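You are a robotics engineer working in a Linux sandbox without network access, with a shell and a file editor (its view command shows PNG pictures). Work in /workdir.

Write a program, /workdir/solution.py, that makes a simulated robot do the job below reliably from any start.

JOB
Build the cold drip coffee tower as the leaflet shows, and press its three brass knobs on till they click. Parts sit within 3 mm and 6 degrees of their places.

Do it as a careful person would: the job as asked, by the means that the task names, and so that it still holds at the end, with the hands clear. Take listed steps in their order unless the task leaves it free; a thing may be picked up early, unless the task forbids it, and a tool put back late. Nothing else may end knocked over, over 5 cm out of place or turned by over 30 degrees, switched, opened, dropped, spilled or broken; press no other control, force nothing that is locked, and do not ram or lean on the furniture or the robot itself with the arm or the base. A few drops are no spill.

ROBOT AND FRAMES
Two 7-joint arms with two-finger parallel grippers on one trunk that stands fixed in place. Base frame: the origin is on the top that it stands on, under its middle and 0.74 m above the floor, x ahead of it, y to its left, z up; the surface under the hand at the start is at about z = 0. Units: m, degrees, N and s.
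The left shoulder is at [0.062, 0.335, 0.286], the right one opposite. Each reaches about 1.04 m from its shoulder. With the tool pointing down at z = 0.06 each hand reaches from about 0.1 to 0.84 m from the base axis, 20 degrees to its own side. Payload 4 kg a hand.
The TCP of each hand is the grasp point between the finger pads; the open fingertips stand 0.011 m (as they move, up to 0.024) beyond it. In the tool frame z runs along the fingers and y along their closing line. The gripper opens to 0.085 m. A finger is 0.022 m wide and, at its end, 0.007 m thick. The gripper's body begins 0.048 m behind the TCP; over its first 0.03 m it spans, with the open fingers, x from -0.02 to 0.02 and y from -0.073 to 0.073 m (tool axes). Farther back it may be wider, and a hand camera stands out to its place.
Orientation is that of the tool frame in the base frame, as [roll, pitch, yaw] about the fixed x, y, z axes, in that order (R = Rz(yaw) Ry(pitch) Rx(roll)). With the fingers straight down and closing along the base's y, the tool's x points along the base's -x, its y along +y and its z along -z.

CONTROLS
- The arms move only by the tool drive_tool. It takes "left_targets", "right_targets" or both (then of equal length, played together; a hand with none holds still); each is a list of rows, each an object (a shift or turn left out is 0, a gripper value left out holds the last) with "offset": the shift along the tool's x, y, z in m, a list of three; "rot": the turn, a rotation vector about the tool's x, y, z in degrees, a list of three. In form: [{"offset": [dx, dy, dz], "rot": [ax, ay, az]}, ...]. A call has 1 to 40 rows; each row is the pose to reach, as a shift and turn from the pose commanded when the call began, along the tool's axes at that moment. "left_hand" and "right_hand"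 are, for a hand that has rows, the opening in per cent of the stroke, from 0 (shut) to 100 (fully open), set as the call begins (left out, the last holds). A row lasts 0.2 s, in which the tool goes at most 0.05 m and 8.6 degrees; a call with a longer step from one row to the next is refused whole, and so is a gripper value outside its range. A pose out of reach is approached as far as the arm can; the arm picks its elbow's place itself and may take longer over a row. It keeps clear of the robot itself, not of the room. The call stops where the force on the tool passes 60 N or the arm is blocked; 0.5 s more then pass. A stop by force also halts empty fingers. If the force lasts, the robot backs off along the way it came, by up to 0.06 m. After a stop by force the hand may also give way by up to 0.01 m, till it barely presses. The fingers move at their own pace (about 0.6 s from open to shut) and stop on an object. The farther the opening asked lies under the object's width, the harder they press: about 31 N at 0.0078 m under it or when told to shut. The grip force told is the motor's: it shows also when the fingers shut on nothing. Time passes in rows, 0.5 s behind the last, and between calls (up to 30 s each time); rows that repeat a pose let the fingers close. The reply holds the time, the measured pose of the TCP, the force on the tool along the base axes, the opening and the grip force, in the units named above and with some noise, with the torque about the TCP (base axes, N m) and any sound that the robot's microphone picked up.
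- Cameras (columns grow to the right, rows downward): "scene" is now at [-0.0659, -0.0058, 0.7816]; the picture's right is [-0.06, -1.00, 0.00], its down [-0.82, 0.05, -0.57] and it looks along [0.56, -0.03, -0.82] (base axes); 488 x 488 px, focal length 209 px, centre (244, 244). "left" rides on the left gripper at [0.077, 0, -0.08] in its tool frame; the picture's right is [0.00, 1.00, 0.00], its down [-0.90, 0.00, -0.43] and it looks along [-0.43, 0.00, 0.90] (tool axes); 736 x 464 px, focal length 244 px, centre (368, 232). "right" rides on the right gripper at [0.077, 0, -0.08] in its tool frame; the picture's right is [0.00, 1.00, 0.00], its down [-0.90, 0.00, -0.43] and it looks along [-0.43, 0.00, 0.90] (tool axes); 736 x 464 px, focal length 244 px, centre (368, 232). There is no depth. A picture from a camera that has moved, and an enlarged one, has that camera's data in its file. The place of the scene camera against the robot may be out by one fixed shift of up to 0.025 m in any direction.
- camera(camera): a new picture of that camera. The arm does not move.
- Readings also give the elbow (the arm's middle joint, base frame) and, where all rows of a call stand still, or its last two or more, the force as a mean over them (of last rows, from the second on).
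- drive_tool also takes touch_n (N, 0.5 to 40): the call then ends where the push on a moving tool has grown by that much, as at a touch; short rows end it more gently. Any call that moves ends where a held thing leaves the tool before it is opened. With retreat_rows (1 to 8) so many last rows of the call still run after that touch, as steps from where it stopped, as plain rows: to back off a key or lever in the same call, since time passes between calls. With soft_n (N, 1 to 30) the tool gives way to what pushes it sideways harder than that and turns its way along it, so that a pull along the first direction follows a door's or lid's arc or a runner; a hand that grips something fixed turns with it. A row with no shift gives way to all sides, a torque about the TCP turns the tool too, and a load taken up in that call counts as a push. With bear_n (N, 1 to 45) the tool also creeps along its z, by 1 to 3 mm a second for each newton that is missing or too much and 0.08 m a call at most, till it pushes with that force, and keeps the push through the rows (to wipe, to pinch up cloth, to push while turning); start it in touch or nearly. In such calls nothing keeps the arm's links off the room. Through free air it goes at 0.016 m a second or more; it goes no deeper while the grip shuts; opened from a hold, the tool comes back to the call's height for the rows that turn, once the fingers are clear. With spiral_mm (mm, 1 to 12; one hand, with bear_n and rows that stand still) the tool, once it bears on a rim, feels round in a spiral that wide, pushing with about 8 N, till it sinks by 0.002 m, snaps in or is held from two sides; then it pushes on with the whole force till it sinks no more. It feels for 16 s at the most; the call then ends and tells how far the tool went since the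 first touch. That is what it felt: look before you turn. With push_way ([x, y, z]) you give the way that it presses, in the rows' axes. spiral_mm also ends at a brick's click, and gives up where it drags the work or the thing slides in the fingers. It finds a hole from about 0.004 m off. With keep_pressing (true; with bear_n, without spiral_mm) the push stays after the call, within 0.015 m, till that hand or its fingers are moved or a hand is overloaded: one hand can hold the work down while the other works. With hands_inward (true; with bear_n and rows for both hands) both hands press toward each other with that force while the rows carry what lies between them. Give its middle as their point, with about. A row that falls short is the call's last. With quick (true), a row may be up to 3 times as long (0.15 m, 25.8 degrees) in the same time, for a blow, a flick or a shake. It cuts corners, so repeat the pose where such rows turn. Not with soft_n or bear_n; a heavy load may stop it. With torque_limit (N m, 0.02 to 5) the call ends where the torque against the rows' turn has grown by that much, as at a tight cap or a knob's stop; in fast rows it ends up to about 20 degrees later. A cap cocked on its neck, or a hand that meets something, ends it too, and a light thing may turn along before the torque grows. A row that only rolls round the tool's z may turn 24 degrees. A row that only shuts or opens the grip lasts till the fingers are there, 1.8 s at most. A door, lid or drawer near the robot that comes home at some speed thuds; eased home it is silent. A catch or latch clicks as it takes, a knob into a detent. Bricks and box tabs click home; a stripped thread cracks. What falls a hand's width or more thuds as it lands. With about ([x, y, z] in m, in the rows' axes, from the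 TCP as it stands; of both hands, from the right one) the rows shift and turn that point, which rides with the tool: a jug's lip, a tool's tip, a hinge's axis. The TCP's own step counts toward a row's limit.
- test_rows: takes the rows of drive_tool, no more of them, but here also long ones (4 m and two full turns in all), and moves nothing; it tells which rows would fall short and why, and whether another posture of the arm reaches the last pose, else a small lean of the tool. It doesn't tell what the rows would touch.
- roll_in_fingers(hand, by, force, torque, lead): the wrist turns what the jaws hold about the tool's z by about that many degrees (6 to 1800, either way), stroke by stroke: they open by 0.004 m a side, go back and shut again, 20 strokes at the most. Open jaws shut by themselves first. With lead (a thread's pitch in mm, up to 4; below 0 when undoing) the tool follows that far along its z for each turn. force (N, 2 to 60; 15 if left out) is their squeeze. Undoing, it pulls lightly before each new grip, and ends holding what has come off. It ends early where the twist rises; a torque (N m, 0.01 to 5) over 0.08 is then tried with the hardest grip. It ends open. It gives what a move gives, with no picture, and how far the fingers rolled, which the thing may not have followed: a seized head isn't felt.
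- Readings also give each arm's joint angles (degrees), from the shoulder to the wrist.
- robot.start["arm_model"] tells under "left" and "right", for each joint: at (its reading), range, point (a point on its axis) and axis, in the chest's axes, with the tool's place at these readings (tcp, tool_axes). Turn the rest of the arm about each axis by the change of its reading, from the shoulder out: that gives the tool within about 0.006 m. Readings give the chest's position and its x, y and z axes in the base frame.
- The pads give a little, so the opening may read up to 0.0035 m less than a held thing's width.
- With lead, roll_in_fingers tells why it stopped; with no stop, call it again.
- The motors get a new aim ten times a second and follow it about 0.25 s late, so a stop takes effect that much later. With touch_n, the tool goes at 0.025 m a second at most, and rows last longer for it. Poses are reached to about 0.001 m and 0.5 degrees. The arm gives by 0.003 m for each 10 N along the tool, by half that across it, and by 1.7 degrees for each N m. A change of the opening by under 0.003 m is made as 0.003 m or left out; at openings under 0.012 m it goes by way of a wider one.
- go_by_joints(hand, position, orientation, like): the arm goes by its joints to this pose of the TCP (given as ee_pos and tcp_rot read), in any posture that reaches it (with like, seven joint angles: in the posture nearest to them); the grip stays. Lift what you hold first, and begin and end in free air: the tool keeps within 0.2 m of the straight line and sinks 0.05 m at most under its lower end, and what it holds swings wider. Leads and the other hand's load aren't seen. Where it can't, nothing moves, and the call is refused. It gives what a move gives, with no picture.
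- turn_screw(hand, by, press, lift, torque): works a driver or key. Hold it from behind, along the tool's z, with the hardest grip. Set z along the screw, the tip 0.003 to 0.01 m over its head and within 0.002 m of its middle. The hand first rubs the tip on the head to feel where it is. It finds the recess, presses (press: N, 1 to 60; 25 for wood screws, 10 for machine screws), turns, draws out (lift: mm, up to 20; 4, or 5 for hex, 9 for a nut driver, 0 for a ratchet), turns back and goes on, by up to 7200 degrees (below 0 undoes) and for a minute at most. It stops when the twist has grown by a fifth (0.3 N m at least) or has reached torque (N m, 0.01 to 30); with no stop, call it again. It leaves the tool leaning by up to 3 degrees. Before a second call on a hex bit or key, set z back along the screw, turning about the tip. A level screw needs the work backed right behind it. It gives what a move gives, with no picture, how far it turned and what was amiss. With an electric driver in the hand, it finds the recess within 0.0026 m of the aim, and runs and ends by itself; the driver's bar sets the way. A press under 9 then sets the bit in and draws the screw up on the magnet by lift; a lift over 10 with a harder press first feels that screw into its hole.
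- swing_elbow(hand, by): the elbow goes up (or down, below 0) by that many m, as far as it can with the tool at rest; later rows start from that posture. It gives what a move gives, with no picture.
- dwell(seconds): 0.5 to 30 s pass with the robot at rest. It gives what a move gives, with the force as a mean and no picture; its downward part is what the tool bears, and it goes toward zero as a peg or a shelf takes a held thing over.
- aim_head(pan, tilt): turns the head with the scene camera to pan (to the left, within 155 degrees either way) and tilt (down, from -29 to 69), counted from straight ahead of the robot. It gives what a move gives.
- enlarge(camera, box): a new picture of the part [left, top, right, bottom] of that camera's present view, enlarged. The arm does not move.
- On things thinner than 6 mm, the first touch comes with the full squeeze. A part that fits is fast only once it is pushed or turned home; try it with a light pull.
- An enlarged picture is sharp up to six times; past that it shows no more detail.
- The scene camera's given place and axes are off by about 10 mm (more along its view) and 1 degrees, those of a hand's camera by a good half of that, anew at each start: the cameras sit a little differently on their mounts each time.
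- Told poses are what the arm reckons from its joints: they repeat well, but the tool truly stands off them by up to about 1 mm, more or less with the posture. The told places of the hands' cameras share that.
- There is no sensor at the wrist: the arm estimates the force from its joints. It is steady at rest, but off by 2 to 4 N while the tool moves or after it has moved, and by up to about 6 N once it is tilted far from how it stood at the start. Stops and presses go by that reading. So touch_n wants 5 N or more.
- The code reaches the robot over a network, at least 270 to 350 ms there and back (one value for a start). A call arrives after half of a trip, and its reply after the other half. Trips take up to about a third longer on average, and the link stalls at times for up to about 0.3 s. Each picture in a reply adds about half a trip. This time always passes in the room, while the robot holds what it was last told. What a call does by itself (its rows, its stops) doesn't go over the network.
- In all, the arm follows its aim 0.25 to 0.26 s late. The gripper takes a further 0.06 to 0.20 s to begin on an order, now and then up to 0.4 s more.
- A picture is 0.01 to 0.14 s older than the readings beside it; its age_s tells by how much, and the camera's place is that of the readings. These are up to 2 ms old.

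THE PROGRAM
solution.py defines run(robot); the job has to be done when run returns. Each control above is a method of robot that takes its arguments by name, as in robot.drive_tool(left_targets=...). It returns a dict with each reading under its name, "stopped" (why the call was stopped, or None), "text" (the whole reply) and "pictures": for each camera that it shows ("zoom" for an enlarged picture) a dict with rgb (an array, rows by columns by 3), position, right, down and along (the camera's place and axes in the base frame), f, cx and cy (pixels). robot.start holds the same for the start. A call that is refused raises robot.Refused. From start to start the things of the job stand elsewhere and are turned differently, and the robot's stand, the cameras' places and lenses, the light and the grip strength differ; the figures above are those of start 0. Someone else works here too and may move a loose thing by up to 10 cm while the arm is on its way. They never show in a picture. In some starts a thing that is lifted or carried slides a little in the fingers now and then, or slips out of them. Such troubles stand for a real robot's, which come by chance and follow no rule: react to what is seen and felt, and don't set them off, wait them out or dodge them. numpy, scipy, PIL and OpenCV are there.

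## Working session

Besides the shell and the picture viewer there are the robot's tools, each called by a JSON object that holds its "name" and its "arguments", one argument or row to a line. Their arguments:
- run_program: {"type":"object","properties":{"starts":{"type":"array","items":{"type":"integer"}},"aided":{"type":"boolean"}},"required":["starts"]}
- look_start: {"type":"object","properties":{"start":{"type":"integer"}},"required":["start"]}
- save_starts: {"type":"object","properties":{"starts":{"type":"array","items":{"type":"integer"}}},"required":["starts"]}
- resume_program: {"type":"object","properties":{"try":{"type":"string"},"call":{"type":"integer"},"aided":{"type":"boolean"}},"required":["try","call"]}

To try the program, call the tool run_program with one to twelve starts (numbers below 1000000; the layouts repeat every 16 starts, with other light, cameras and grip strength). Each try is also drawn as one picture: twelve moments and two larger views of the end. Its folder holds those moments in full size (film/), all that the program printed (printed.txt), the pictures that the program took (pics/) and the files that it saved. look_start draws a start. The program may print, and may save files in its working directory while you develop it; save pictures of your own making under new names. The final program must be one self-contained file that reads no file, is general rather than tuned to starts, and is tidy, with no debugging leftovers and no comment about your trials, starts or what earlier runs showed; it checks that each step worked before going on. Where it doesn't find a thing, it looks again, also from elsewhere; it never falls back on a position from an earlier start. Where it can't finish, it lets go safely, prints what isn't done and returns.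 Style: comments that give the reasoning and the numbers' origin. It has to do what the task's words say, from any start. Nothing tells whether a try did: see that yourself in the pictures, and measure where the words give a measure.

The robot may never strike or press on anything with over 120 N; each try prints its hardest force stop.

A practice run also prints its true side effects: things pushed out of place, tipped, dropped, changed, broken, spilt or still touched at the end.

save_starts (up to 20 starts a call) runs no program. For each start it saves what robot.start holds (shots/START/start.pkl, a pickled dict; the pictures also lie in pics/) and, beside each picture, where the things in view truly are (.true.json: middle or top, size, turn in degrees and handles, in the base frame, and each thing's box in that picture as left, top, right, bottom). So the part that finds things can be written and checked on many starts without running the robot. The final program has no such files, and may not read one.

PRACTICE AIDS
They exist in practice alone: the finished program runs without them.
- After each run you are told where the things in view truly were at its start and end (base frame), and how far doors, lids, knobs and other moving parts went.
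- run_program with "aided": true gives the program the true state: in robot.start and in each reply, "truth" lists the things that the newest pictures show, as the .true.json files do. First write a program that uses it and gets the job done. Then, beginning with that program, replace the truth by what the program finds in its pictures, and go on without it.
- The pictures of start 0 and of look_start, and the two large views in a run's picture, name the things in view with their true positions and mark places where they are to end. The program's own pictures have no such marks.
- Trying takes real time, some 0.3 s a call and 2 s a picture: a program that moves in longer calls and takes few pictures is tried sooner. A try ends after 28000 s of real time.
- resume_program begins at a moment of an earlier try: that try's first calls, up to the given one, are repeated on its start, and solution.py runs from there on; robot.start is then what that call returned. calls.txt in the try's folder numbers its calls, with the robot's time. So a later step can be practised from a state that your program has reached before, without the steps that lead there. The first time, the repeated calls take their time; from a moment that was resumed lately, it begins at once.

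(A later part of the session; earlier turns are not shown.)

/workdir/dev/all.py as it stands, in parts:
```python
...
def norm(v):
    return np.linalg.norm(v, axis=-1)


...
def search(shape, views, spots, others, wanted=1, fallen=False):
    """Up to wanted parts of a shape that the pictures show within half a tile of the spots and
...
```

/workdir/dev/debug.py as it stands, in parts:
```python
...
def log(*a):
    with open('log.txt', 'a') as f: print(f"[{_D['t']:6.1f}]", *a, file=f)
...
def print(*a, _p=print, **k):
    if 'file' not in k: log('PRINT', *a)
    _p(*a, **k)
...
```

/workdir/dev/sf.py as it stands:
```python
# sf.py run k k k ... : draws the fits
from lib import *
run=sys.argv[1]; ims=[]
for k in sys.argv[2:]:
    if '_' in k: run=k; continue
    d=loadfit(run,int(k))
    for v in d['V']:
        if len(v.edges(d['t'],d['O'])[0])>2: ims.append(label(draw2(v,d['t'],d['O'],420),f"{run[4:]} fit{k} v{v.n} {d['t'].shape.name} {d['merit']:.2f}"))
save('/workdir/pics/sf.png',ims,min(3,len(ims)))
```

{"name": "run_program", "arguments": {
  "starts": [34,35,36,37,38,39,40,41]
}}

```text
start 34: the program ran to its end; ended at 560 s after 229 calls; force stops 0; side effects: none; picture: runs/014_start34/film.png
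truly, at the start (base frame, m): long post middle [0.591, -0.399, 0.071], turned 135.0 degrees; short post middle [0.286, -0.095, 0.061], turned 135.0 degrees; long post middle [0.552, -0.361, 0.071], turned 135.0 degrees; short post middle [0.247, -0.057, 0.061], turned 135.0 degrees; long post middle [0.513, -0.322, 0.071], turned 135.0 degrees; short post middle [0.209, -0.018, 0.061], turned 135.0 degrees; tower shelf middle [0.72, -0.369, 0.027], turned 135.0 degrees; tower shelf middle [0.235, 0.115, 0.027], turned 135.0 degrees; coffee beaker middle [0.636, -0.092, 0.05], turned 51.0 degrees; amber grounds cup middle [0.746, -0.203, 0.039], turned -29.0 degrees; spreader sieve middle [0.589, -0.225, 0.037], turned -32.0 degrees; blue water bowl middle [0.489, -0.008, 0.046], turned 140.0 degrees; valve needle middle [0.371, -0.039, 0.045], turned 135.0 degrees; bowl lid middle [0.127, 0.076, 0.022], turned -134.0 degrees; brass knob middle [0.347, -0.078, 0.018], turned -32.0 degrees; brass knob middle [0.376, 0.041, 0.018], turned 107.0 degrees
truly, at the end (base frame, m): long post middle [0.441, -0.167, 0.091], turned -170.0 degrees; short post middle [0.511, -0.166, 0.191], turned 69.0 degrees; long post middle [0.443, -0.098, 0.091], turned 90.0 degrees; short post middle [0.443, -0.097, 0.191], turned 81.0 degrees; long post middle [0.511, -0.165, 0.091], turned 100.0 degrees; short post middle [0.442, -0.166, 0.191], turned 70.0 degrees; tower shelf middle [0.465, -0.143, 0.133], turned 135.0 degrees; tower shelf middle [0.466, -0.143, 0.227], turned 135.0 degrees; coffee beaker middle [0.475, -0.134, 0.065], turned 57.0 degrees; amber grounds cup middle [0.473, -0.134, 0.153], turned -14.0 degrees; spreader sieve middle [0.473, -0.135, 0.17], turned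 -16.0 degrees; blue water bowl middle [0.474, -0.133, 0.254], turned 145.0 degrees; valve needle middle [0.474, -0.133, 0.255], turned 109.0 degrees; bowl lid middle [0.475, -0.133, 0.299], turned 171.0 degrees; brass knob middle [0.511, -0.166, 0.242], turned -87.0 degrees; brass knob middle [0.442, -0.166, 0.242], turned 62.0 degrees
The tower is built.

start 35: the program ran to its end; ended at 564 s after 236 calls; force stops 0; side effects: none; picture: runs/014_start35/film.png
truly, at the start (base frame, m): long post middle [0.626, -0.364, 0.071], turned 135.0 degrees; short post middle [0.322, -0.06, 0.061], turned 135.0 degrees; long post middle [0.587, -0.325, 0.071], turned 135.0 degrees; short post middle [0.283, -0.021, 0.061], turned 135.0 degrees; long post middle [0.548, -0.286, 0.071], turned 135.0 degrees; short post middle [0.244, 0.018, 0.061], turned 135.0 degrees; tower shelf middle [0.755, -0.334, 0.027], turned 135.0 degrees; tower shelf middle [0.271, 0.151, 0.027], turned 135.0 degrees; coffee beaker middle [0.443, -0.228, 0.05], turned 103.0 degrees; amber grounds cup middle [0.804, -0.201, 0.039], turned 8.0 degrees; spreader sieve middle [0.572, -0.218, 0.037], turned 11.0 degrees; blue water bowl middle [0.481, 0.064, 0.046], turned 135.0 degrees; valve needle middle [0.407, -0.003, 0.045], turned 135.0 degrees; bowl lid middle [0.363, 0.211, 0.022], turned 8.0 degrees; brass knob middle [0.315, 0.018, 0.018], turned 9.0 degrees; brass knob middle [0.356, -0.026, 0.018], turned 101.0 degrees
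truly, at the end (base frame, m): long post middle [0.546, -0.13, 0.091], turned 90.0 degrees; short post middle [0.546, -0.13, 0.191], turned 130.0 degrees; long post middle [0.478, -0.062, 0.091], turned 100.0 degrees; short post middle [0.478, -0.062, 0.191], turned 80.0 degrees; long post middle [0.477, -0.131, 0.091], turned -179.0 degrees; short post middle [0.477, -0.131, 0.191], turned 71.0 degrees; tower shelf middle [0.5, -0.107, 0.133], turned 135.0 degrees; tower shelf middle [0.501, -0.107, 0.227], turned 135.0 degrees; coffee beaker middle [0.51, -0.098, 0.065], turned 108.0 degrees; amber grounds cup middle [0.509, -0.098, 0.153], turned 24.0 degrees; spreader sieve middle [0.509, -0.098, 0.17], turned 47.0 degrees; blue water bowl middle [0.509, -0.098, 0.254], turned 120.0 degrees; valve needle middle [0.511, -0.099, 0.255], turned 120.0 degrees; bowl lid middle [0.51, -0.098, 0.299], turned -27.0 degrees; brass knob middle [0.478, -0.062, 0.242], turned 55.0 degrees; brass knob middle [0.477, -0.131, 0.242], turned 86.0 degrees
long post: it is not seen in its place
The tower is built.

start 36: the program ran to its end; ended at 609 s after 242 calls; force stops 0; side effects: none; picture: runs/014_start36/film.png
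truly, at the start (base frame, m): long post middle [0.626, -0.364, 0.071], turned 135.0 degrees; short post middle [0.322, -0.06, 0.061], turned 135.0 degrees; long post middle [0.587, -0.325, 0.071], turned 135.0 degrees; short post middle [0.283, -0.021, 0.061], turned 135.0 degrees; long post middle [0.548, -0.286, 0.071], turned 135.0 degrees; short post middle [0.244, 0.018, 0.061], turned 135.0 degrees; tower shelf middle [0.755, -0.334, 0.027], turned 135.0 degrees; tower shelf middle [0.271, 0.151, 0.027], turned 135.0 degrees; coffee beaker middle [0.752, -0.194, 0.05], turned 138.0 degrees; amber grounds cup middle [0.651, -0.027, 0.039], turned -111.0 degrees; spreader sieve middle [0.615, -0.262, 0.037], turned -74.0 degrees; blue water bowl middle [0.427, 0.085, 0.046], turned -35.0 degrees; valve needle middle [0.407, -0.003, 0.045], turned 135.0 degrees; bowl lid middle [0.449, 0.19, 0.022], turned -20.0 degrees; brass knob middle [0.293, 0.049, 0.018], turned 31.0 degrees; brass knob middle [0.378, -0.114, 0.018], turned -9.0 degrees
truly, at the end (base frame, m): long post middle [0.477, -0.131, 0.091], turned -180.0 degrees; short post middle [0.477, -0.131, 0.191], turned 69.0 degrees; long post middle [0.546, -0.13, 0.091], turned 90.0 degrees; short post middle [0.546, -0.13, 0.191], turned 129.0 degrees; long post middle [0.478, -0.062, 0.091], turned 80.0 degrees; short post middle [0.478, -0.062, 0.191], turned 70.0 degrees; tower shelf middle [0.5, -0.107, 0.133], turned 135.0 degrees; tower shelf middle [0.501, -0.107, 0.227], turned 135.0 degrees; coffee beaker middle [0.51, -0.098, 0.065], turned 153.0 degrees; amber grounds cup middle [0.508, -0.1, 0.153], turned -116.0 degrees; spreader sieve middle [0.509, -0.099, 0.17], turned -59.0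 degrees; blue water bowl middle [0.51, -0.098, 0.254], turned -60.0 degrees; valve needle middle [0.51, -0.098, 0.255], turned 121.0 degrees; bowl lid middle [0.511, -0.098, 0.299], turned -55.0 degrees; brass knob middle [0.477, -0.131, 0.242], turned -74.0 degrees; brass knob middle [0.546, -0.13, 0.242], turned -114.0 degrees
long post: it is not seen in its place
sieve: it is not seen in its place
The tower is built.

start 37: the program ran to its end; ended at 593 s after 247 calls; force stops 0; side effects: none; picture: runs/014_start37/film.png
truly, at the start (base frame, m): long post middle [0.626, -0.364, 0.071], turned 135.0 degrees; short post middle [0.322, -0.06, 0.061], turned 135.0 degrees; long post middle [0.587, -0.325, 0.071], turned 135.0 degrees; short post middle [0.283, -0.021, 0.061], turned 135.0 degrees; long post middle [0.548, -0.286, 0.071], turned 135.0 degrees; short post middle [0.244, 0.018, 0.061], turned 135.0 degrees; tower shelf middle [0.755, -0.334, 0.027], turned 135.0 degrees; tower shelf middle [0.271, 0.151, 0.027], turned 135.0 degrees; coffee beaker middle [0.662, -0.177, 0.05], turned 32.0 degrees; amber grounds cup middle [0.802, -0.211, 0.039], turned -155.0 degrees; spreader sieve middle [0.453, -0.243, 0.037], turned -90.0 degrees; blue water bowl middle [0.44, 0.108, 0.046], turned -156.0 degrees; valve needle middle [0.407, -0.003, 0.045], turned 135.0 degrees; bowl lid middle [0.37, -0.168, 0.022], turned -86.0 degrees; brass knob middle [0.477, 0.016, 0.018], turned -6.0 degrees; brass knob middle [0.35, 0.097, 0.018], turned 94.0 degrees
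truly, at the end (base frame, m): long post middle [0.546, -0.13, 0.091], turned 100.0 degrees; short post middle [0.478, -0.062, 0.191], turned 70.0 degrees; long post middle [0.478, -0.062, 0.091], turned 101.0 degrees; short post middle [0.546, -0.13, 0.191], turned 130.0 degrees; long post middle [0.477, -0.131, 0.091], turned -170.0 degrees; short post middle [0.477, -0.131, 0.191], turned 60.0 degrees; tower shelf middle [0.501, -0.108, 0.133], turned 135.0 degrees; tower shelf middle [0.501, -0.107, 0.227], turned 135.0 degrees; coffee beaker middle [0.51, -0.099, 0.065], turned 47.0 degrees; amber grounds cup middle [0.509, -0.099, 0.153], turned -140.0 degrees; spreader sieve middle [0.509, -0.099, 0.17], turned -76.0 degrees; blue water bowl middle [0.509, -0.098, 0.254], turned 180.0 degrees; valve needle middle [0.511, -0.098, 0.255], turned 121.0 degrees; bowl lid middle [0.509, -0.097, 0.299], turned -21.0 degrees; brass knob middle [0.546, -0.13, 0.242], turned -42.0 degrees; brass knob middle [0.477, -0.131, 0.242], turned 74.0 degrees
long post: it is not seen in its place
sieve: it slipped out of the fingers
The tower is built.

start 38: the program ran to its end; ended at 587 s after 236 calls; force stops 0; side effects: none; picture: runs/014_start38/film.png
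truly, at the start (base frame, m): long post middle [0.59, -0.329, 0.071], turned 135.0 degrees; short post middle [0.286, -0.025, 0.061], turned 135.0 degrees; long post middle [0.552, -0.29, 0.071], turned 135.0 degrees; short post middle [0.247, 0.014, 0.061], turned 135.0 degrees; long post middle [0.513, -0.251, 0.071], turned 135.0 degrees; short post middle [0.209, 0.053, 0.061], turned 135.0 degrees; tower shelf middle [0.72, -0.298, 0.027], turned 135.0 degrees; tower shelf middle [0.235, 0.186, 0.027], turned 135.0 degrees; coffee beaker middle [0.492, -0.326, 0.046], turned -49.0 degrees; amber grounds cup middle [0.428, -0.224, 0.039], turned 0.0 degrees; spreader sieve middle [0.643, 0.023, 0.035], turned -119.0 degrees; blue water bowl middle [0.428, 0.074, 0.046], turned -94.0 degrees; valve needle middle [0.371, 0.032, 0.045], turned 135.0 degrees; bowl lid middle [0.533, 0.109, 0.022], turned 174.0 degrees; brass knob middle [0.35, 0.002, 0.018], turned 149.0 degrees; brass knob middle [0.399, 0.144, 0.018], turned -152.0 degrees
truly, at the end (base frame, m): long post middle [0.441, -0.096, 0.091], turned -180.0 degrees; short post middle [0.441, -0.096, 0.191], turned 80.0 degrees; long post middle [0.511, -0.095, 0.091], turned 90.0 degrees; short post middle [0.442, -0.027, 0.191], turned 71.0 degrees; long post middle [0.443, -0.027, 0.091], turned 100.0 degrees; short post middle [0.511, -0.095, 0.191], turned 110.0 degrees; tower shelf middle [0.465, -0.072, 0.133], turned 135.0 degrees; tower shelf middle [0.466, -0.072, 0.227], turned 135.0 degrees; coffee beaker middle [0.475, -0.063, 0.065], turned -33.0 degrees; amber grounds cup middle [0.475, -0.064, 0.153], turned 16.0 degrees; spreader sieve middle [0.475, -0.063, 0.17], turned -140.0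 degrees; blue water bowl middle [0.474, -0.063, 0.254], turned -119.0 degrees; valve needle middle [0.474, -0.063, 0.255], turned 119.0 degrees; bowl lid middle [0.474, -0.063, 0.299], turned 169.0 degrees; brass knob middle [0.511, -0.095, 0.242], turned 113.0 degrees; brass knob middle [0.441, -0.096, 0.242], turned 113.0 degrees
long post: it is not seen in its place
The tower is built.

start 39: the program ran to its end; ended at 579 s after 240 calls; force stops 0; side effects: none; picture: runs/014_start39/film.png
truly, at the start (base frame, m): long post middle [0.626, -0.364, 0.071], turned 135.0 degrees; short post middle [0.322, -0.06, 0.061], turned 135.0 degrees; long post middle [0.587, -0.325, 0.071], turned 135.0 degrees; short post middle [0.283, -0.021, 0.061], turned 135.0 degrees; long post middle [0.548, -0.286, 0.071], turned 135.0 degrees; short post middle [0.244, 0.018, 0.061], turned 135.0 degrees; tower shelf middle [0.755, -0.334, 0.027], turned 135.0 degrees; tower shelf middle [0.271, 0.151, 0.027], turned 135.0 degrees; coffee beaker middle [0.673, -0.054, 0.05], turned -176.0 degrees; amber grounds cup middle [0.617, -0.195, 0.039], turned 52.0 degrees; spreader sieve middle [0.432, -0.262, 0.033], turned 57.0 degrees; blue water bowl middle [0.421, 0.067, 0.046], turned -102.0 degrees; valve needle middle [0.407, -0.003, 0.045], turned 135.0 degrees; bowl lid middle [0.37, 0.203, 0.022], turned 62.0 degrees; brass knob middle [0.301, 0.055, 0.018], turned 124.0 degrees; brass knob middle [0.359, 0.113, 0.018], turned -180.0 degrees
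truly, at the end (base frame, m): long post middle [0.477, -0.131, 0.091], turned -170.0 degrees; short post middle [0.546, -0.13, 0.191], turned 129.0 degrees; long post middle [0.478, -0.062, 0.091], turned 89.0 degrees; short post middle [0.478, -0.062, 0.191], turned 79.0 degrees; long post middle [0.546, -0.13, 0.091], turned 90.0 degrees; short post middle [0.477, -0.131, 0.191], turned 69.0 degrees; tower shelf middle [0.501, -0.107, 0.133], turned 135.0 degrees; tower shelf middle [0.501, -0.107, 0.227], turned 135.0 degrees; coffee beaker middle [0.51, -0.098, 0.065], turned 179.0 degrees; amber grounds cup middle [0.51, -0.098, 0.153], turned 77.0 degrees; spreader sieve middle [0.51, -0.098, 0.17], turned 41.0 degrees; blue water bowl middle [0.51, -0.099, 0.254], turned -131.0 degrees; valve needle middle [0.51, -0.099, 0.255], turned 121.0 degrees; bowl lid middle [0.51, -0.099, 0.299], turned 27.0 degrees; brass knob middle [0.477, -0.131, 0.242], turned 128.0 degrees; brass knob middle [0.546, -0.13, 0.242], turned 66.0 degrees
bowl: it slipped out of the fingers
The tower is built.

start 40: the program ran to its end; ended at 549 s after 229 calls; force stops 0; side effects: none; picture: runs/014_start40/film.png
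truly, at the start (base frame, m): long post middle [0.591, -0.399, 0.071], turned 135.0 degrees; short post middle [0.286, -0.095, 0.061], turned 135.0 degrees; long post middle [0.552, -0.361, 0.071], turned 135.0 degrees; short post middle [0.247, -0.057, 0.061], turned 135.0 degrees; long post middle [0.513, -0.322, 0.071], turned 135.0 degrees; short post middle [0.209, -0.018, 0.061], turned 135.0 degrees; tower shelf middle [0.72, -0.369, 0.027], turned 135.0 degrees; tower shelf middle [0.235, 0.115, 0.027], turned 135.0 degrees; coffee beaker middle [0.598, -0.124, 0.05], turned -130.0 degrees; amber grounds cup middle [0.639, -0.199, 0.039], turned 41.0 degrees; spreader sieve middle [0.752, -0.261, 0.037], turned 64.0 degrees; blue water bowl middle [0.445, 0.028, 0.046], turned 135.0 degrees; valve needle middle [0.371, -0.039, 0.045], turned 135.0 degrees; bowl lid middle [0.389, 0.092, 0.022], turned 135.0 degrees; brass knob middle [0.296, 0.011, 0.018], turned 112.0 degrees; brass knob middle [0.326, -0.026, 0.018], turned -85.0 degrees
truly, at the end (base frame, m): long post middle [0.441, -0.167, 0.091], turned -170.0 degrees; short post middle [0.442, -0.167, 0.191], turned 60.0 degrees; long post middle [0.443, -0.097, 0.091], turned 100.0 degrees; short post middle [0.443, -0.097, 0.191], turned 71.0 degrees; long post middle [0.511, -0.166, 0.091], turned 100.0 degrees; short post middle [0.511, -0.166, 0.191], turned 70.0 degrees; tower shelf middle [0.465, -0.143, 0.133], turned 135.0 degrees; tower shelf middle [0.466, -0.142, 0.227], turned 135.0 degrees; coffee beaker middle [0.474, -0.134, 0.065], turned -89.0 degrees; amber grounds cup middle [0.473, -0.134, 0.153], turned 56.0 degrees; spreader sieve middle [0.473, -0.134, 0.17], turned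 79.0 degrees; blue water bowl middle [0.474, -0.133, 0.254], turned 120.0 degrees; valve needle middle [0.474, -0.133, 0.255], turned 40.0 degrees; bowl lid middle [0.475, -0.134, 0.299], turned 100.0 degrees; brass knob middle [0.442, -0.167, 0.242], turned 27.0 degrees; brass knob middle [0.443, -0.097, 0.242], turned -119.0 degrees
The tower is built.

start 41: the program ran to its end; ended at 570 s after 229 calls; force stops 0; side effects: none; picture: runs/014_start41/film.png
truly, at the start (base frame, m): long post middle [0.626, -0.364, 0.071], turned 135.0 degrees; short post middle [0.322, -0.06, 0.061], turned 135.0 degrees; long post middle [0.587, -0.325, 0.071], turned 135.0 degrees; short post middle [0.283, -0.021, 0.061], turned 135.0 degrees; long post middle [0.548, -0.286, 0.071], turned 135.0 degrees; short post middle [0.244, 0.018, 0.061], turned 135.0 degrees; tower shelf middle [0.755, -0.334, 0.027], turned 135.0 degrees; tower shelf middle [0.271, 0.151, 0.027], turned 135.0 degrees; coffee beaker middle [0.594, -0.229, 0.05], turned 114.0 degrees; amber grounds cup middle [0.813, -0.177, 0.039], turned 156.0 degrees; spreader sieve middle [0.658, -0.019, 0.037], turned 154.0 degrees; blue water bowl middle [0.481, 0.064, 0.046], turned 135.0 degrees; valve needle middle [0.407, -0.003, 0.045], turned 135.0 degrees; bowl lid middle [0.408, 0.169, 0.022], turned 58.0 degrees; brass knob middle [0.369, -0.013, 0.018], turned -20.0 degrees; brass knob middle [0.4, -0.052, 0.018], turned 44.0 degrees
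truly, at the end (base frame, m): long post middle [0.478, -0.062, 0.091], turned 100.0 degrees; short post middle [0.546, -0.13, 0.191], turned 129.0 degrees; long post middle [0.546, -0.13, 0.091], turned 107.0 degrees; short post middle [0.478, -0.062, 0.191], turned 80.0 degrees; long post middle [0.477, -0.131, 0.091], turned -179.0 degrees; short post middle [0.477, -0.131, 0.191], turned 60.0 degrees; tower shelf middle [0.5, -0.107, 0.133], turned 135.0 degrees; tower shelf middle [0.501, -0.107, 0.227], turned 135.0 degrees; coffee beaker middle [0.51, -0.098, 0.065], turned 108.0 degrees; amber grounds cup middle [0.508, -0.099, 0.153], turned 166.0 degrees; spreader sieve middle [0.509, -0.098, 0.17], turned 149.0 degrees; blue water bowl middle [0.509, -0.1, 0.254], turned 120.0 degrees; valve needle middle [0.509, -0.1, 0.255], turned 120.0 degrees; bowl lid middle [0.51, -0.1, 0.299], turned 23.0 degrees; brass knob middle [0.477, -0.131, 0.242], turned -15.0 degrees; brass knob middle [0.546, -0.13, 0.242], turned -31.0 degrees
The tower is built.
```

```bash
cd /workdir
for s in 34 35 36 37 38 39 40 41; do echo "== $s"; grep -h "END\|CAL\|REFUSED\|LOWER False" runs/014_start$s/log.txt | cut -c1-150; grep -h -B1 "PRINT" runs/014_start$s/log.txt | grep -v "^--\|built\|lid" | cut -c1-220; done
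```

```text
== 34
[  67.7] CAL [-1.7  1.8  3.1] [ 2.3  4.6 -3.1] [181.  171.  156.8] [ 473.4 -134.1    8. ] 135.04811099980284 clutter 504 bare 448
[ 559.7] END cpu 76.985455777 MB 406
== 35
[  67.4] CAL [-6.5  0.8  4.7] [-3.  -0.7  0.1] [194.5 170.7 152.3] [508.9 -98.4   8. ] 135.03547167106495 clutter 644 bare 415
[ 563.8] END cpu 82.19342865 MB 410
[ 172.9] FIT12 [25] 0.83 moved [0.5 0.2 4.1] long post [478.1 -61.3  94.6] tilt 1.9 
[ 172.9] PRINT long post: it is not seen in its place
== 36
[  73.5] CAL [-1.1 -0.9 -3.4] [-2.1 -4.5  3.8] [170.4 165.1 153.5] [508.1 -98.8   8. ] 135.10189558818638 clutter 369 bare 414
[ 608.7] END cpu 80.675835427 MB 405
[ 182.1] FIT12 [25] 0.72 moved [ 1.5 -0.9  4. ] long post [478.5 -63.   94.5] tilt 0.6 
[ 182.1] PRINT long post: it is not seen in its place
[ 300.4] FIT29 [40] 0.44 moved [0. 0. 0.] sieve [507.  -99.5 169.8] tilt 0.0 
[ 300.4] PRINT sieve: it is not seen in its place
== 37
[  66.4] CAL [-2.8  0.1  8.7] [1.4 2.2 5.4] [167.9 161.6 157.3] [509.3 -98.8   8. ] 135.01653226507753 clutter 558 bare 435
[ 592.6] END cpu 82.36815281 MB 408
[ 172.7] FIT12 [25] 0.80 moved [ 0.  -0.9  4.2] long post [478.2 -62.8  94.7] tilt 1.3 
[ 172.7] PRINT long post: it is not seen in its place
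[ 275.8]   #110 drive 14 {} -> [ 450.8 -243.2  218.8] F [1.0, -1.1, -1.8] w 0.0 q [ -7  19 -25 102   9  60 -11] ez 0.68 stopped in row 7 : the held thing left the tool; the commanded pose is now the measured one
[ 275.8] PRINT sieve: it slipped out of the fingers
== 38
[  71.3] CAL [ 6.1 -1.2 -0.3] [-0.4  1.1 -0.2] [185.9 178.1 169.4] [473.7 -63.5   8. ] 135.0185938256217 clutter 430 bare 464
[ 587.2] END cpu 92.291575571 MB 405
[ 182.6] FIT12 [25] 0.67 moved [-0.1 -0.2  4.8] long post [442.6 -26.8  95.3] tilt 2.5 
[ 182.6] PRINT long post: it is not seen in its place
== 39
[  70.4] CAL [-5.1 -1.6  1.3] [-3.6 -1.2  1. ] [168.6 154.4 137.7] [509.  -98.5   8. ] 135.00634923595217 clutter 431 bare 430
[ 578.8] END cpu 82.023571989 MB 406
[ 482.3]   #200 drive 17 {} -> [420.5  68.4 208.8] F [0.9, 0.3, 0.9] w 0.8 q [ 31  39 -31  75  20  71 -12] ez 0.62 stopped in row 6 : the held thing left the tool; the commanded pose is now the measured one
[ 482.3] PRINT bowl: it slipped out of the fingers
== 40
[  66.0] CAL [ 1.7  5.5 -9.9] [1.2 5.  5.2] [161.6 151.1 135.1] [ 473.1 -133.5    8. ] 135.15142661222492 clutter 249 bare 386
[ 548.8] END cpu 89.33741233 MB 404
== 41
[  72.2] CAL [ 0.3  2.1 18.2] [-3.4 -2.1  6.9] [169.  160.  147.9] [509.  -99.7   8. ] 135.00572211601985 clutter 481 bare 418
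[ 570.3] END cpu 86.904858393 MB 406
```

```bash
cd /workdir && cat > dev/st.py <<'EOF'
# summary of fits by shape and kind over runs
import re,sys,glob,numpy as np,collections
S=collections.defaultdict(list); L=collections.defaultdict(list); big=[]
for f in sorted(sum((glob.glob(f'/workdir/runs/{r}*/log.txt') for r in sys.argv[1:]),[])):
    phase=None; run=f.split('/')[-2]
    for l in open(f):
        m=re.search(r'===== (\D+) \d+',l)
        if m: name=m[1]; phase='pre'
        if "'right_hand': 0.0" in l and phase=='pre': phase='hand'
        m=re.search(r'LOWER (\w+) \[(.*)\]',l)
        if m: phase='after' if m[1]=='True' else 'hand'; L[name].append([float(x) for x in m[2].split()])
        m=re.search(r'FIT(\d+) \[(\d+)\] ([\d.]+) moved \[(.*?)\] (\D+) \[',l)
        if m and phase:
            mv=np.array([float(x) for x in m[4].split()]); ph=phase
            if phase=='hand': phase='bearer'
            elif phase=='bearer' and m[5]==name and name!='shelf': ph='hand'
            S[name,ph].append((float(m[3]),*mv))
            if np.linalg.norm(mv)>2.5 or float(m[3])<.58: big.append(f'{run} FIT{m[1]} {name} {ph} {m[5]} {m[3]} {mv}')
np.set_printoptions(precision=2,suppress=True)
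for k,v in S.items(): v=np.array(v); print(f'{k[0]:10s} {k[1]:6s} n{len(v):3d} merit min {v[:,0].min():.2f} med {np.median(v[:,0]):.2f} z med {np.median(v[:,3]):5.1f} [{v[:,3].min():5.1f} {v[:,3].max():4.1f}] xy max {np.hypot(v[:,1],v[:,2]).max():.1f}')
for k,v in L.items(): v=np.array(v); print(f'LOWER {k:10s} z med {np.median(v[:,2]):5.1f} [{v[:,2].min():5.1f} {v[:,2].max():4.1f}] xy max {np.hypot(v[:,0],v[:,1]).max():.1f}')
print(*big,sep='\n')
EOF
python dev/st.py 014
```

```text
beaker     pre    n  8 merit min 0.73 med 0.84 z med  -0.9 [ -1.9  0.1] xy max 1.7
beaker     hand   n  8 merit min 0.69 med 0.79 z med  -0.2 [ -0.7  0.7] xy max 1.2
beaker     bearer n  8 merit min 0.73 med 0.77 z med   0.1 [ -0.0  0.2] xy max 0.4
beaker     after  n  8 merit min 0.82 med 0.88 z med  -0.2 [ -0.6  0.1] xy max 1.0
long post  pre    n 24 merit min 0.79 med 0.85 z med  -0.2 [ -0.5 -0.0] xy max 0.6
long post  hand   n 24 merit min 0.65 med 0.74 z med  -0.6 [ -1.7  0.4] xy max 1.6
long post  bearer n 24 merit min 0.77 med 0.83 z med   0.1 [ -0.1  0.3] xy max 0.5
long post  after  n 24 merit min 0.63 med 0.76 z med  -0.5 [ -0.9  4.8] xy max 1.7
shelf      pre    n 16 merit min 0.84 med 0.90 z med  -0.2 [ -0.7  0.4] xy max 0.9
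shelf      hand   n 16 merit min 0.77 med 0.82 z med   0.1 [ -0.9  1.0] xy max 1.5
shelf      bearer n 16 merit min 0.86 med 0.91 z med   0.0 [ -0.1  0.1] xy max 0.6
shelf      after  n 16 merit min 0.79 med 0.85 z med   0.3 [ -0.1  0.6] xy max 1.2
cup        pre    n  8 merit min 0.82 med 0.84 z med  -0.1 [ -0.5  0.6] xy max 0.8
cup        hand   n  8 merit min 0.70 med 0.79 z med   0.7 [ -0.2  1.0] xy max 1.6
cup        bearer n  8 merit min 0.59 med 0.62 z med   0.2 [  0.1  0.4] xy max 0.9
cup        after  n  8 merit min 0.79 med 0.86 z med   0.2 [ -0.3  0.6] xy max 1.1
sieve      pre    n  9 merit min 0.77 med 0.84 z med  -0.4 [ -1.4  0.4] xy max 1.1
sieve      hand   n  8 merit min 0.75 med 0.81 z med  -0.9 [ -6.3  1.1] xy max 1.0
sieve      bearer n  8 merit min 0.65 med 0.81 z med   0.0 [ -0.0  0.1] xy max 0.9
sieve      after  n  8 merit min 0.44 med 0.67 z med  -0.9 [ -2.4  0.0] xy max 1.4
short post pre    n 24 merit min 0.85 med 0.89 z med  -0.5 [ -0.9 -0.3] xy max 0.8
short post hand   n 24 merit min 0.63 med 0.74 z med  -0.6 [ -9.2  0.4] xy max 2.3
short post bearer n 24 merit min 0.67 med 0.74 z med   0.2 [ -0.1  0.4] xy max 0.9
short post after  n 24 merit min 0.75 med 0.83 z med  -1.0 [ -1.5  0.2] xy max 1.3
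knob       pre    n 24 merit min 0.67 med 0.84 z med  -0.3 [ -0.7 -0.0] xy max 0.9
knob       hand   n 24 merit min 0.57 med 0.78 z med  -0.6 [ -1.3  0.8] xy max 1.7
knob       bearer n 24 merit min 0.76 med 0.85 z med   0.2 [  0.0  0.4] xy max 1.6
knob       after  n 24 merit min 0.69 med 0.85 z med   0.5 [ -0.0  2.5] xy max 1.2
bowl       pre    n  9 merit min 0.79 med 0.85 z med   0.3 [ -0.4  0.8] xy max 0.5
bowl       hand   n  8 merit min 0.68 med 0.73 z med   0.2 [ -0.6  1.1] xy max 1.3
bowl       bearer n  8 merit min 0.59 med 0.62 z med   0.2 [  0.1  0.2] xy max 0.6
bowl       after  n  8 merit min 0.81 med 0.88 z med   0.3 [  0.0  0.5] xy max 1.1
needle     pre    n  8 merit min 0.71 med 0.80 z med  -0.2 [ -0.3  0.1] xy max 0.5
needle     hand   n  8 merit min 0.66 med 0.73 z med   0.3 [ -1.0  0.8] xy max 0.8
needle     bearer n  8 merit min 0.76 med 0.81 z med   0.1 [ -0.1  0.2] xy max 0.9
needle     after  n  8 merit min 0.78 med 0.82 z med   0.2 [ -0.2  0.8] xy max 2.6
lid        pre    n  8 merit min 0.78 med 0.85 z med  -0.6 [ -1.5  0.2] xy max 0.5
lid        hand   n  8 merit min 0.76 med 0.78 z med   0.1 [ -0.2  0.3] xy max 1.1
lid        bearer n  8 merit min 0.70 med 0.79 z med   0.1 [ -0.0  0.1] xy max 0.6
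lid        after  n  8 merit min 0.74 med 0.84 z med   0.2 [  0.0  0.6] xy max 1.2
LOWER beaker     z med   0.3 [ -0.1  0.8] xy max 1.3
LOWER long post  z med  -0.2 [ -1.2  0.6] xy max 0.9
LOWER shelf      z med   0.5 [  0.1  0.9] xy max 1.0
LOWER cup        z med   0.6 [ -0.3  0.9] xy max 1.1
LOWER sieve      z med  -1.3 [ -2.8  0.1] xy max 1.3
LOWER short post z med  -0.5 [ -1.4  0.1] xy max 1.0
LOWER knob       z med   0.7 [  0.0  2.6] xy max 1.1
LOWER bowl       z med   0.4 [ -0.3  0.8] xy max 1.3
LOWER needle     z med  -0.2 [ -1.7  0.3] xy max 1.0
LOWER lid        z med  -0.1 [ -0.4  0.2] xy max 0.7
014_start35 FIT12 long post after long post 0.83 [0.5 0.2 4.1]
014_start35 FIT31 short post hand short post 0.72 [-1.1 -0.1 -9.2]
014_start36 FIT12 long post after long post 0.72 [ 1.5 -0.9  4. ]
014_start36 FIT29 sieve after sieve 0.44 [0. 0. 0.]
014_start37 FIT12 long post after long post 0.80 [ 0.  -0.9  4.2]
014_start37 FIT56 knob after knob 0.87 [ 0.7 -0.1  2.5]
014_start37 FIT68 needle after needle 0.79 [ 2.5  0.6 -0.2]
014_start38 FIT12 long post after long post 0.67 [-0.1 -0.2  4.8]
014_start38 FIT29 sieve after sieve 0.87 [ 0.1  0.9 -2.4]
014_start38 FIT47 knob hand knob 0.57 [-0.7  0.1 -0.3]
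014_start39 FIT28 sieve after sieve 0.52 [-0.5 -0.6 -1. ]
014_start41 FIT26 sieve hand sieve 0.86 [ 0.7 -0.1 -6.3]
```

```bash
cd /workdir && grep -A32 -B6 "slipped" runs/014_start37/log.txt | sed 's/ F \[[^]]*\]//; s/ q \[[^]]*\]//' | cut -c1-170; echo; grep -A30 -B6 "slipped" runs/014_start39/log.txt | sed 's/ F \[[^]]*\]//; s/ q \[[^]]*\]//' | cut -c1-170; grep -A6 -B8 "not seen" runs/014_start38/log.txt | sed 's/ q \[[^]]*\]//' | cut -c1-170; cd dev; OMP_NUM_THREADS=1 python sf.py 014_start35 12 014_start38 12 014_start36 29 014_start39 28 014_start37 68 014_start38 47
```

```text
[ 263.6] PLAN sieve [ 453.  -243.    36.4] tilt 0.6  cost 0.08 hold 0.0 final True take tilt 1 head -170 leave tilt 0 head -155 0.4s
[ 268.2]   #106 drive 11 {'right_hand': 35.3} -> [ 452.  -243.   120.1] w 29.6 ez 0.66 
[ 268.2] FIT26 [38] 0.83 moved [-0.9 -0.4 -0.7] sieve [ 452.  -243.4   35.8] tilt 0.5 
[ 272.0]   #108 drive 12 {'touch_n': 8, 'right_hand': 35.3} -> [ 451.8 -243.4   76.5] w 29.6 ez 0.64 
[ 273.6]   #109 drive 2 {'right_hand': 0.0} -> [ 451.8 -243.6   76.7] w 13.6 ez 0.64 
[ 275.8]   #110 drive 14 {} -> [ 450.8 -243.2  218.8] w 0.0 ez 0.68 stopped in row 7 : the held thing left the tool; the commanded pose is now the measured one
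[ 275.8] PRINT sieve: it slipped out of the fingers
[ 280.3]   #111 drive 18 {} -> [ 450.9 -243.3  260.6] w 0.0 ez 0.68 
[ 285.2]   #113 drive 17 {} -> [ 450.7 -243.1  259.2] w 0.0 ez 0.69 
[ 290.0]   #115 drive 17 {} -> [ 450.9 -243.6  260.3] w 0.0 ez 0.69 
[ 290.0] FIT27 [39, 40, 41] 0.43 moved [0. 0. 0.] sieve [509.4 -98.8 169.8] tilt 0.0 
[ 290.0] FIT28 [39, 40, 41] 0.82 moved [-0.5  0.1 -0.3] lid [ 369.6 -167.3   21.9] tilt 0.4 
[ 290.0] SEARCH sieve [39, 40, 41] 2.4s 
          0.89 sieve [ 452.6 -244.    35.7] tilt 0.7 
[ 290.0] ===== sieve 7
[ 290.0] PLAN sieve [ 452.6 -244.    35.7] tilt 0.7  cost 0.08 hold 0.0 final True take tilt 1 head -170 leave tilt 0 head -155 0.4s
[ 298.2]   #117 drive 17 {} -> [ 452.1 -244.5  119.5] w 0.0 ez 0.65 
[ 298.2] FIT29 [42] 0.87 moved [-1.  -0.4 -0.4] sieve [ 451.6 -244.4   35.3] tilt 0.5 
[ 302.0]   #119 drive 12 {'touch_n': 8, 'right_hand': 35.3} -> [ 451.8 -244.    75.9] w 29.9 ez 0.63 
[ 303.6]   #120 drive 2 {'right_hand': 0.0} -> [ 451.6 -244.    75.7] w 13.6 ez 0.63 
[ 307.3]   #121 drive 14 {} -> [508.8 -99.1 273.3] w 13.6 ez 0.64 
[ 307.3] FIT30 [43] 0.82 moved [-0.2  0.   1.1] sieve [508.5 -98.9 234. ] tilt 1.3 
[ 307.3] FIT31 [43] 0.87 moved [-0.2 -0.7  0.1] cup [509.1 -99.5 153.1] tilt 0.2 
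[ 310.0]   #123 drive 6 {'touch_n': 8} -> [ 508.7 -100.5  255.9] w 13.6 ez 0.64 
[ 314.1]   #124 drive 15 {'touch_n': 8} -> [509.7 -99.1 208.7] w 13.6 ez 0.63 TOUCH row 15
[ 314.1] LOWER True [ 1.   0.8 -0.3]
[ 315.5]   #125 drive 2 {'right_hand': 27.1} -> [508.7 -99.2 208.7] w 22.8 ez 0.63 
[ 316.9]   #126 drive 3 {} -> [508.8 -99.7 253.7] w 22.8 ez 0.64 
[ 316.9] FIT32 [44] 0.64 moved [-0.2  0.2 -0.8] sieve [509.  -99.2 169. ] tilt 0.3 
[ 316.9] ===== short post 8
[ 316.9] PLAN short post [243.8  17.9  61. ] tilt 0.2  cost 0.07 hold 0.0 final True take tilt 0 head -80 leave tilt 0 head -155 1.0s
[ 322.4]   #128 drive 15 {} -> [244.1  18.7 168.3] w 22.8 ez 0.64 
[ 322.4] FIT33 [45] 0.87 moved [ 0.1 -0.8 -0.4] short post [244.   17.2  60.7] tilt 0.1 
[ 327.9]   #130 drive 21 {'touch_n': 8, 'right_hand': 37.6} -> [244.   16.9  88.7] w 31.6 ez 0.61 
[ 329.6]   #131 drive 2 {'right_hand': 0.0} -> [244.2  16.9  88.8] w 15.6 ez 0.61 
[ 334.5]   #132 drive 20 {} -> [ 477.1 -131.5  252.7] w 15.6 ez 0.66 
[ 334.5] FIT34 [46] 0.71 moved [-1.1 -0.3  0.3] short post [ 476.  -131.8  224.9] tilt 0.4 
[ 334.5] FIT35 [46] 0.76 moved [0.  0.4 0.4] shelf [ 500.8 -107.5  133.4] tilt 0.1 
[ 337.1]   #134 drive 5 {'touch_n': 8} -> [ 477.2 -131.5  237.7] w 15.6 ez 0.65 

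[ 469.2] PLAN bowl [420.7  67.8  46.1] tilt 0.2  cost 0.05 hold 0.0 final True take tilt 0 head -130 leave tilt 0 head -155 0.3s
[ 473.2]   #196 drive 14 {} -> [420.6  66.8 138.9] w 0.0 ez 0.59 
[ 473.2] FIT57 [59] 0.87 moved [ 0.2 -0.2  0.2] bowl [420.9  67.6  46.3] tilt 0.3 
[ 478.1]   #198 drive 18 {'touch_n': 8, 'right_hand': 87.1} -> [421.1  67.7  73.5] w 74.4 ez 0.57 
[ 480.2]   #199 drive 2 {'right_hand': 0.0} -> [421.   67.6  74. ] w 58.0 ez 0.57 
[ 482.3]   #200 drive 17 {} -> [420.5  68.4 208.8] w 0.8 ez 0.62 stopped in row 6 : the held thing left the tool; the commanded pose is now the measured one
[ 482.3] PRINT bowl: it slipped out of the fingers
[ 486.8]   #201 drive 18 {} -> [420.1  68.7 259.8] w 0.0 ez 0.64 
[ 491.6]   #203 drive 17 {} -> [420.7  68.1 260.1] w 0.0 ez 0.63 
[ 496.4]   #205 drive 17 {} -> [420.9  68.6 259.8] w 0.0 ez 0.6 
[ 496.4] FIT58 [60, 61, 62] 0.00 moved [0. 0. 0.] bowl [509.4 -98.6 254. ] tilt 0.0 
[ 496.4] FIT59 [60, 61, 62] 0.86 moved [-0.2  0.1 -0.8] lid [369.8 203.4  22.7] tilt 0.5 
[ 496.4] FIT60 [60, 61, 62] 0.81 moved [ 0.2 -0.5 -0. ] needle [406.4  -3.6  44.2] tilt 0.6 
[ 496.4] SEARCH bowl [60, 61, 62] 0.7s 
          0.90 bowl [415.1  73.8  45.7] tilt 0.2 
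[ 496.4] ===== bowl 15
[ 496.4] PLAN bowl [415.1  73.8  45.7] tilt 0.2  cost 0.04 hold 0.0 final True take tilt 0 head -130 leave tilt 0 head -155 0.2s
[ 502.3]   #207 drive 17 {} -> [414.3  73.6 138.9] w 0.0 ez 0.6 
[ 502.3] FIT61 [63] 0.85 moved [-0.1  0.1  0.7] bowl [415.   73.9  46.3] tilt 0.3 
[ 507.3]   #209 drive 18 {'touch_n': 8, 'right_hand': 87.1} -> [415.1  73.6  73.1] w 74.4 ez 0.57 
[ 509.8]   #210 drive 2 {'right_hand': 0.0} -> [415.2  73.6  73.6] w 57.6 ez 0.57 
[ 514.1]   #211 drive 17 {} -> [508.5 -97.9 318.5] w 57.6 ez 0.66 
[ 514.1] FIT62 [64] 0.77 moved [-0.4 -0.3 -0.6] bowl [508.2 -98.3 290.6] tilt 0.6 
[ 514.1] FIT63 [64] 0.64 moved [0.  0.1 0.2] shelf [ 500.9 -107.   227.2] tilt 0.0 
[ 516.9]   #213 drive 6 {'touch_n': 8} -> [509.5 -98.2 300.9] w 57.6 ez 0.66 
[ 519.6]   #214 drive 8 {'touch_n': 8} -> [509.9 -98.3 281.6] w 57.6 ez 0.65 TOUCH row 8
[ 519.6] LOWER True [ 0.2  0.1 -0.3]
[ 521.0]   #215 drive 2 {'right_hand': 78.8} -> [509.9 -98.3 281.6] w 66.8 ez 0.65 
[ 522.8]   #216 drive 5 {} -> [509.4 -98.7 342.1] w 66.8 ez 0.66 
[ 522.8] FIT64 [65] 0.89 moved [ 0.4 -0.1  0.3] bowl [509.8 -98.6 254.3] tilt 0.3 
[ 522.8] ===== needle 16
[ 522.8] PLAN needle [406.4  -3.6  44.2] tilt 0.6  cost 6.57 hold 3.5 final True take tilt 1 head -140 leave tilt 0 head -155 5.7s
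[ 533.5]   #218 drive 15 {'right_hand': 35.3} -> [407.4  -3.3 132.8] w 30.0 ez 0.63 
[ 533.5] FIT65 [66] 0.73 moved [0.  0.1 0.1] needle [406.5  -3.5  44.3] tilt 0.1 
[ 536.9]   #220 drive 11 {'touch_n': 8, 'right_hand': 35.3} -> [406.2  -3.7  94.3] w 30.0 ez 0.61 
[ 538.5]   #221 drive 2 {'right_hand': 0.0} -> [406.4  -3.6  94.7] w 13.9 ez 0.61 
[ 543.2]   #222 drive 19 {} -> [510.1 -98.8 340.7] w 13.9 ez 0.66 
[ 173.5] FIT10 [24] 0.70 moved [-0.   0.8 -0.5] long post [441.7 -26.  125.5] tilt 0.2 
[ 173.5] FIT11 [24] 0.77 moved [0.2 0.  0.1] base [465.3 -71.7  25.1] tilt 0.1 
[ 176.3]   #61 drive 5 {'touch_n': 8} -> [443.4 -27.9 140.7] F [-1.3, -0.9, 1.3] w 15.5 ez 0.63 
[ 179.0]   #62 drive 8 {'touch_n': 8} -> [442.7 -27.1 121.6] F [-0.1, -0.3, 1.6] w 15.5 ez 0.63 TOUCH row 8
[ 179.0] LOWER True [-0.1  0.3  0.3]
[ 180.5]   #63 drive 2 {'right_hand': 29.4} -> [442.8 -27.1 121.6] F [-0.1, -0.2, 1.1] w 24.4 ez 0.63 
[ 182.6]   #64 drive 6 {} -> [442.4 -27.  208.2] F [1.0, -0.4, -0.4] w 24.4 ez 0.65 
[ 182.6] FIT12 [25] 0.67 moved [-0.1 -0.2  4.8] long post [442.6 -26.8  95.3] tilt 2.5 
[ 182.6] PRINT long post: it is not seen in its place
[ 189.1]   #66 drive 24 {} -> [443.1 -27.3 208.3] F [0.3, 0.6, -0.2] w 24.4 ez 0.62 
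[ 191.0]   #67 drive 5 {} -> [441.8 -27.  259.5] F [0.2, -0.2, 0.7] w 24.4 ez 0.62 
[ 196.0]   #69 drive 17 {} -> [442.8 -26.3 259.9] F [-0.3, 0.3, -1.3] w 24.4 ez 0.65 
[ 200.9]   #71 drive 17 {} -> [442.5 -27.5 260.3] F [-0.7, -1.0, 0.0] w 24.4 ez 0.66 
[ 200.9] FIT13 [26, 27, 28] 0.66 moved [-0.5 -0.2  0.9] long post [442.2 -26.7  91.4] tilt 0.3 
[ 200.9] ===== long post 4
```

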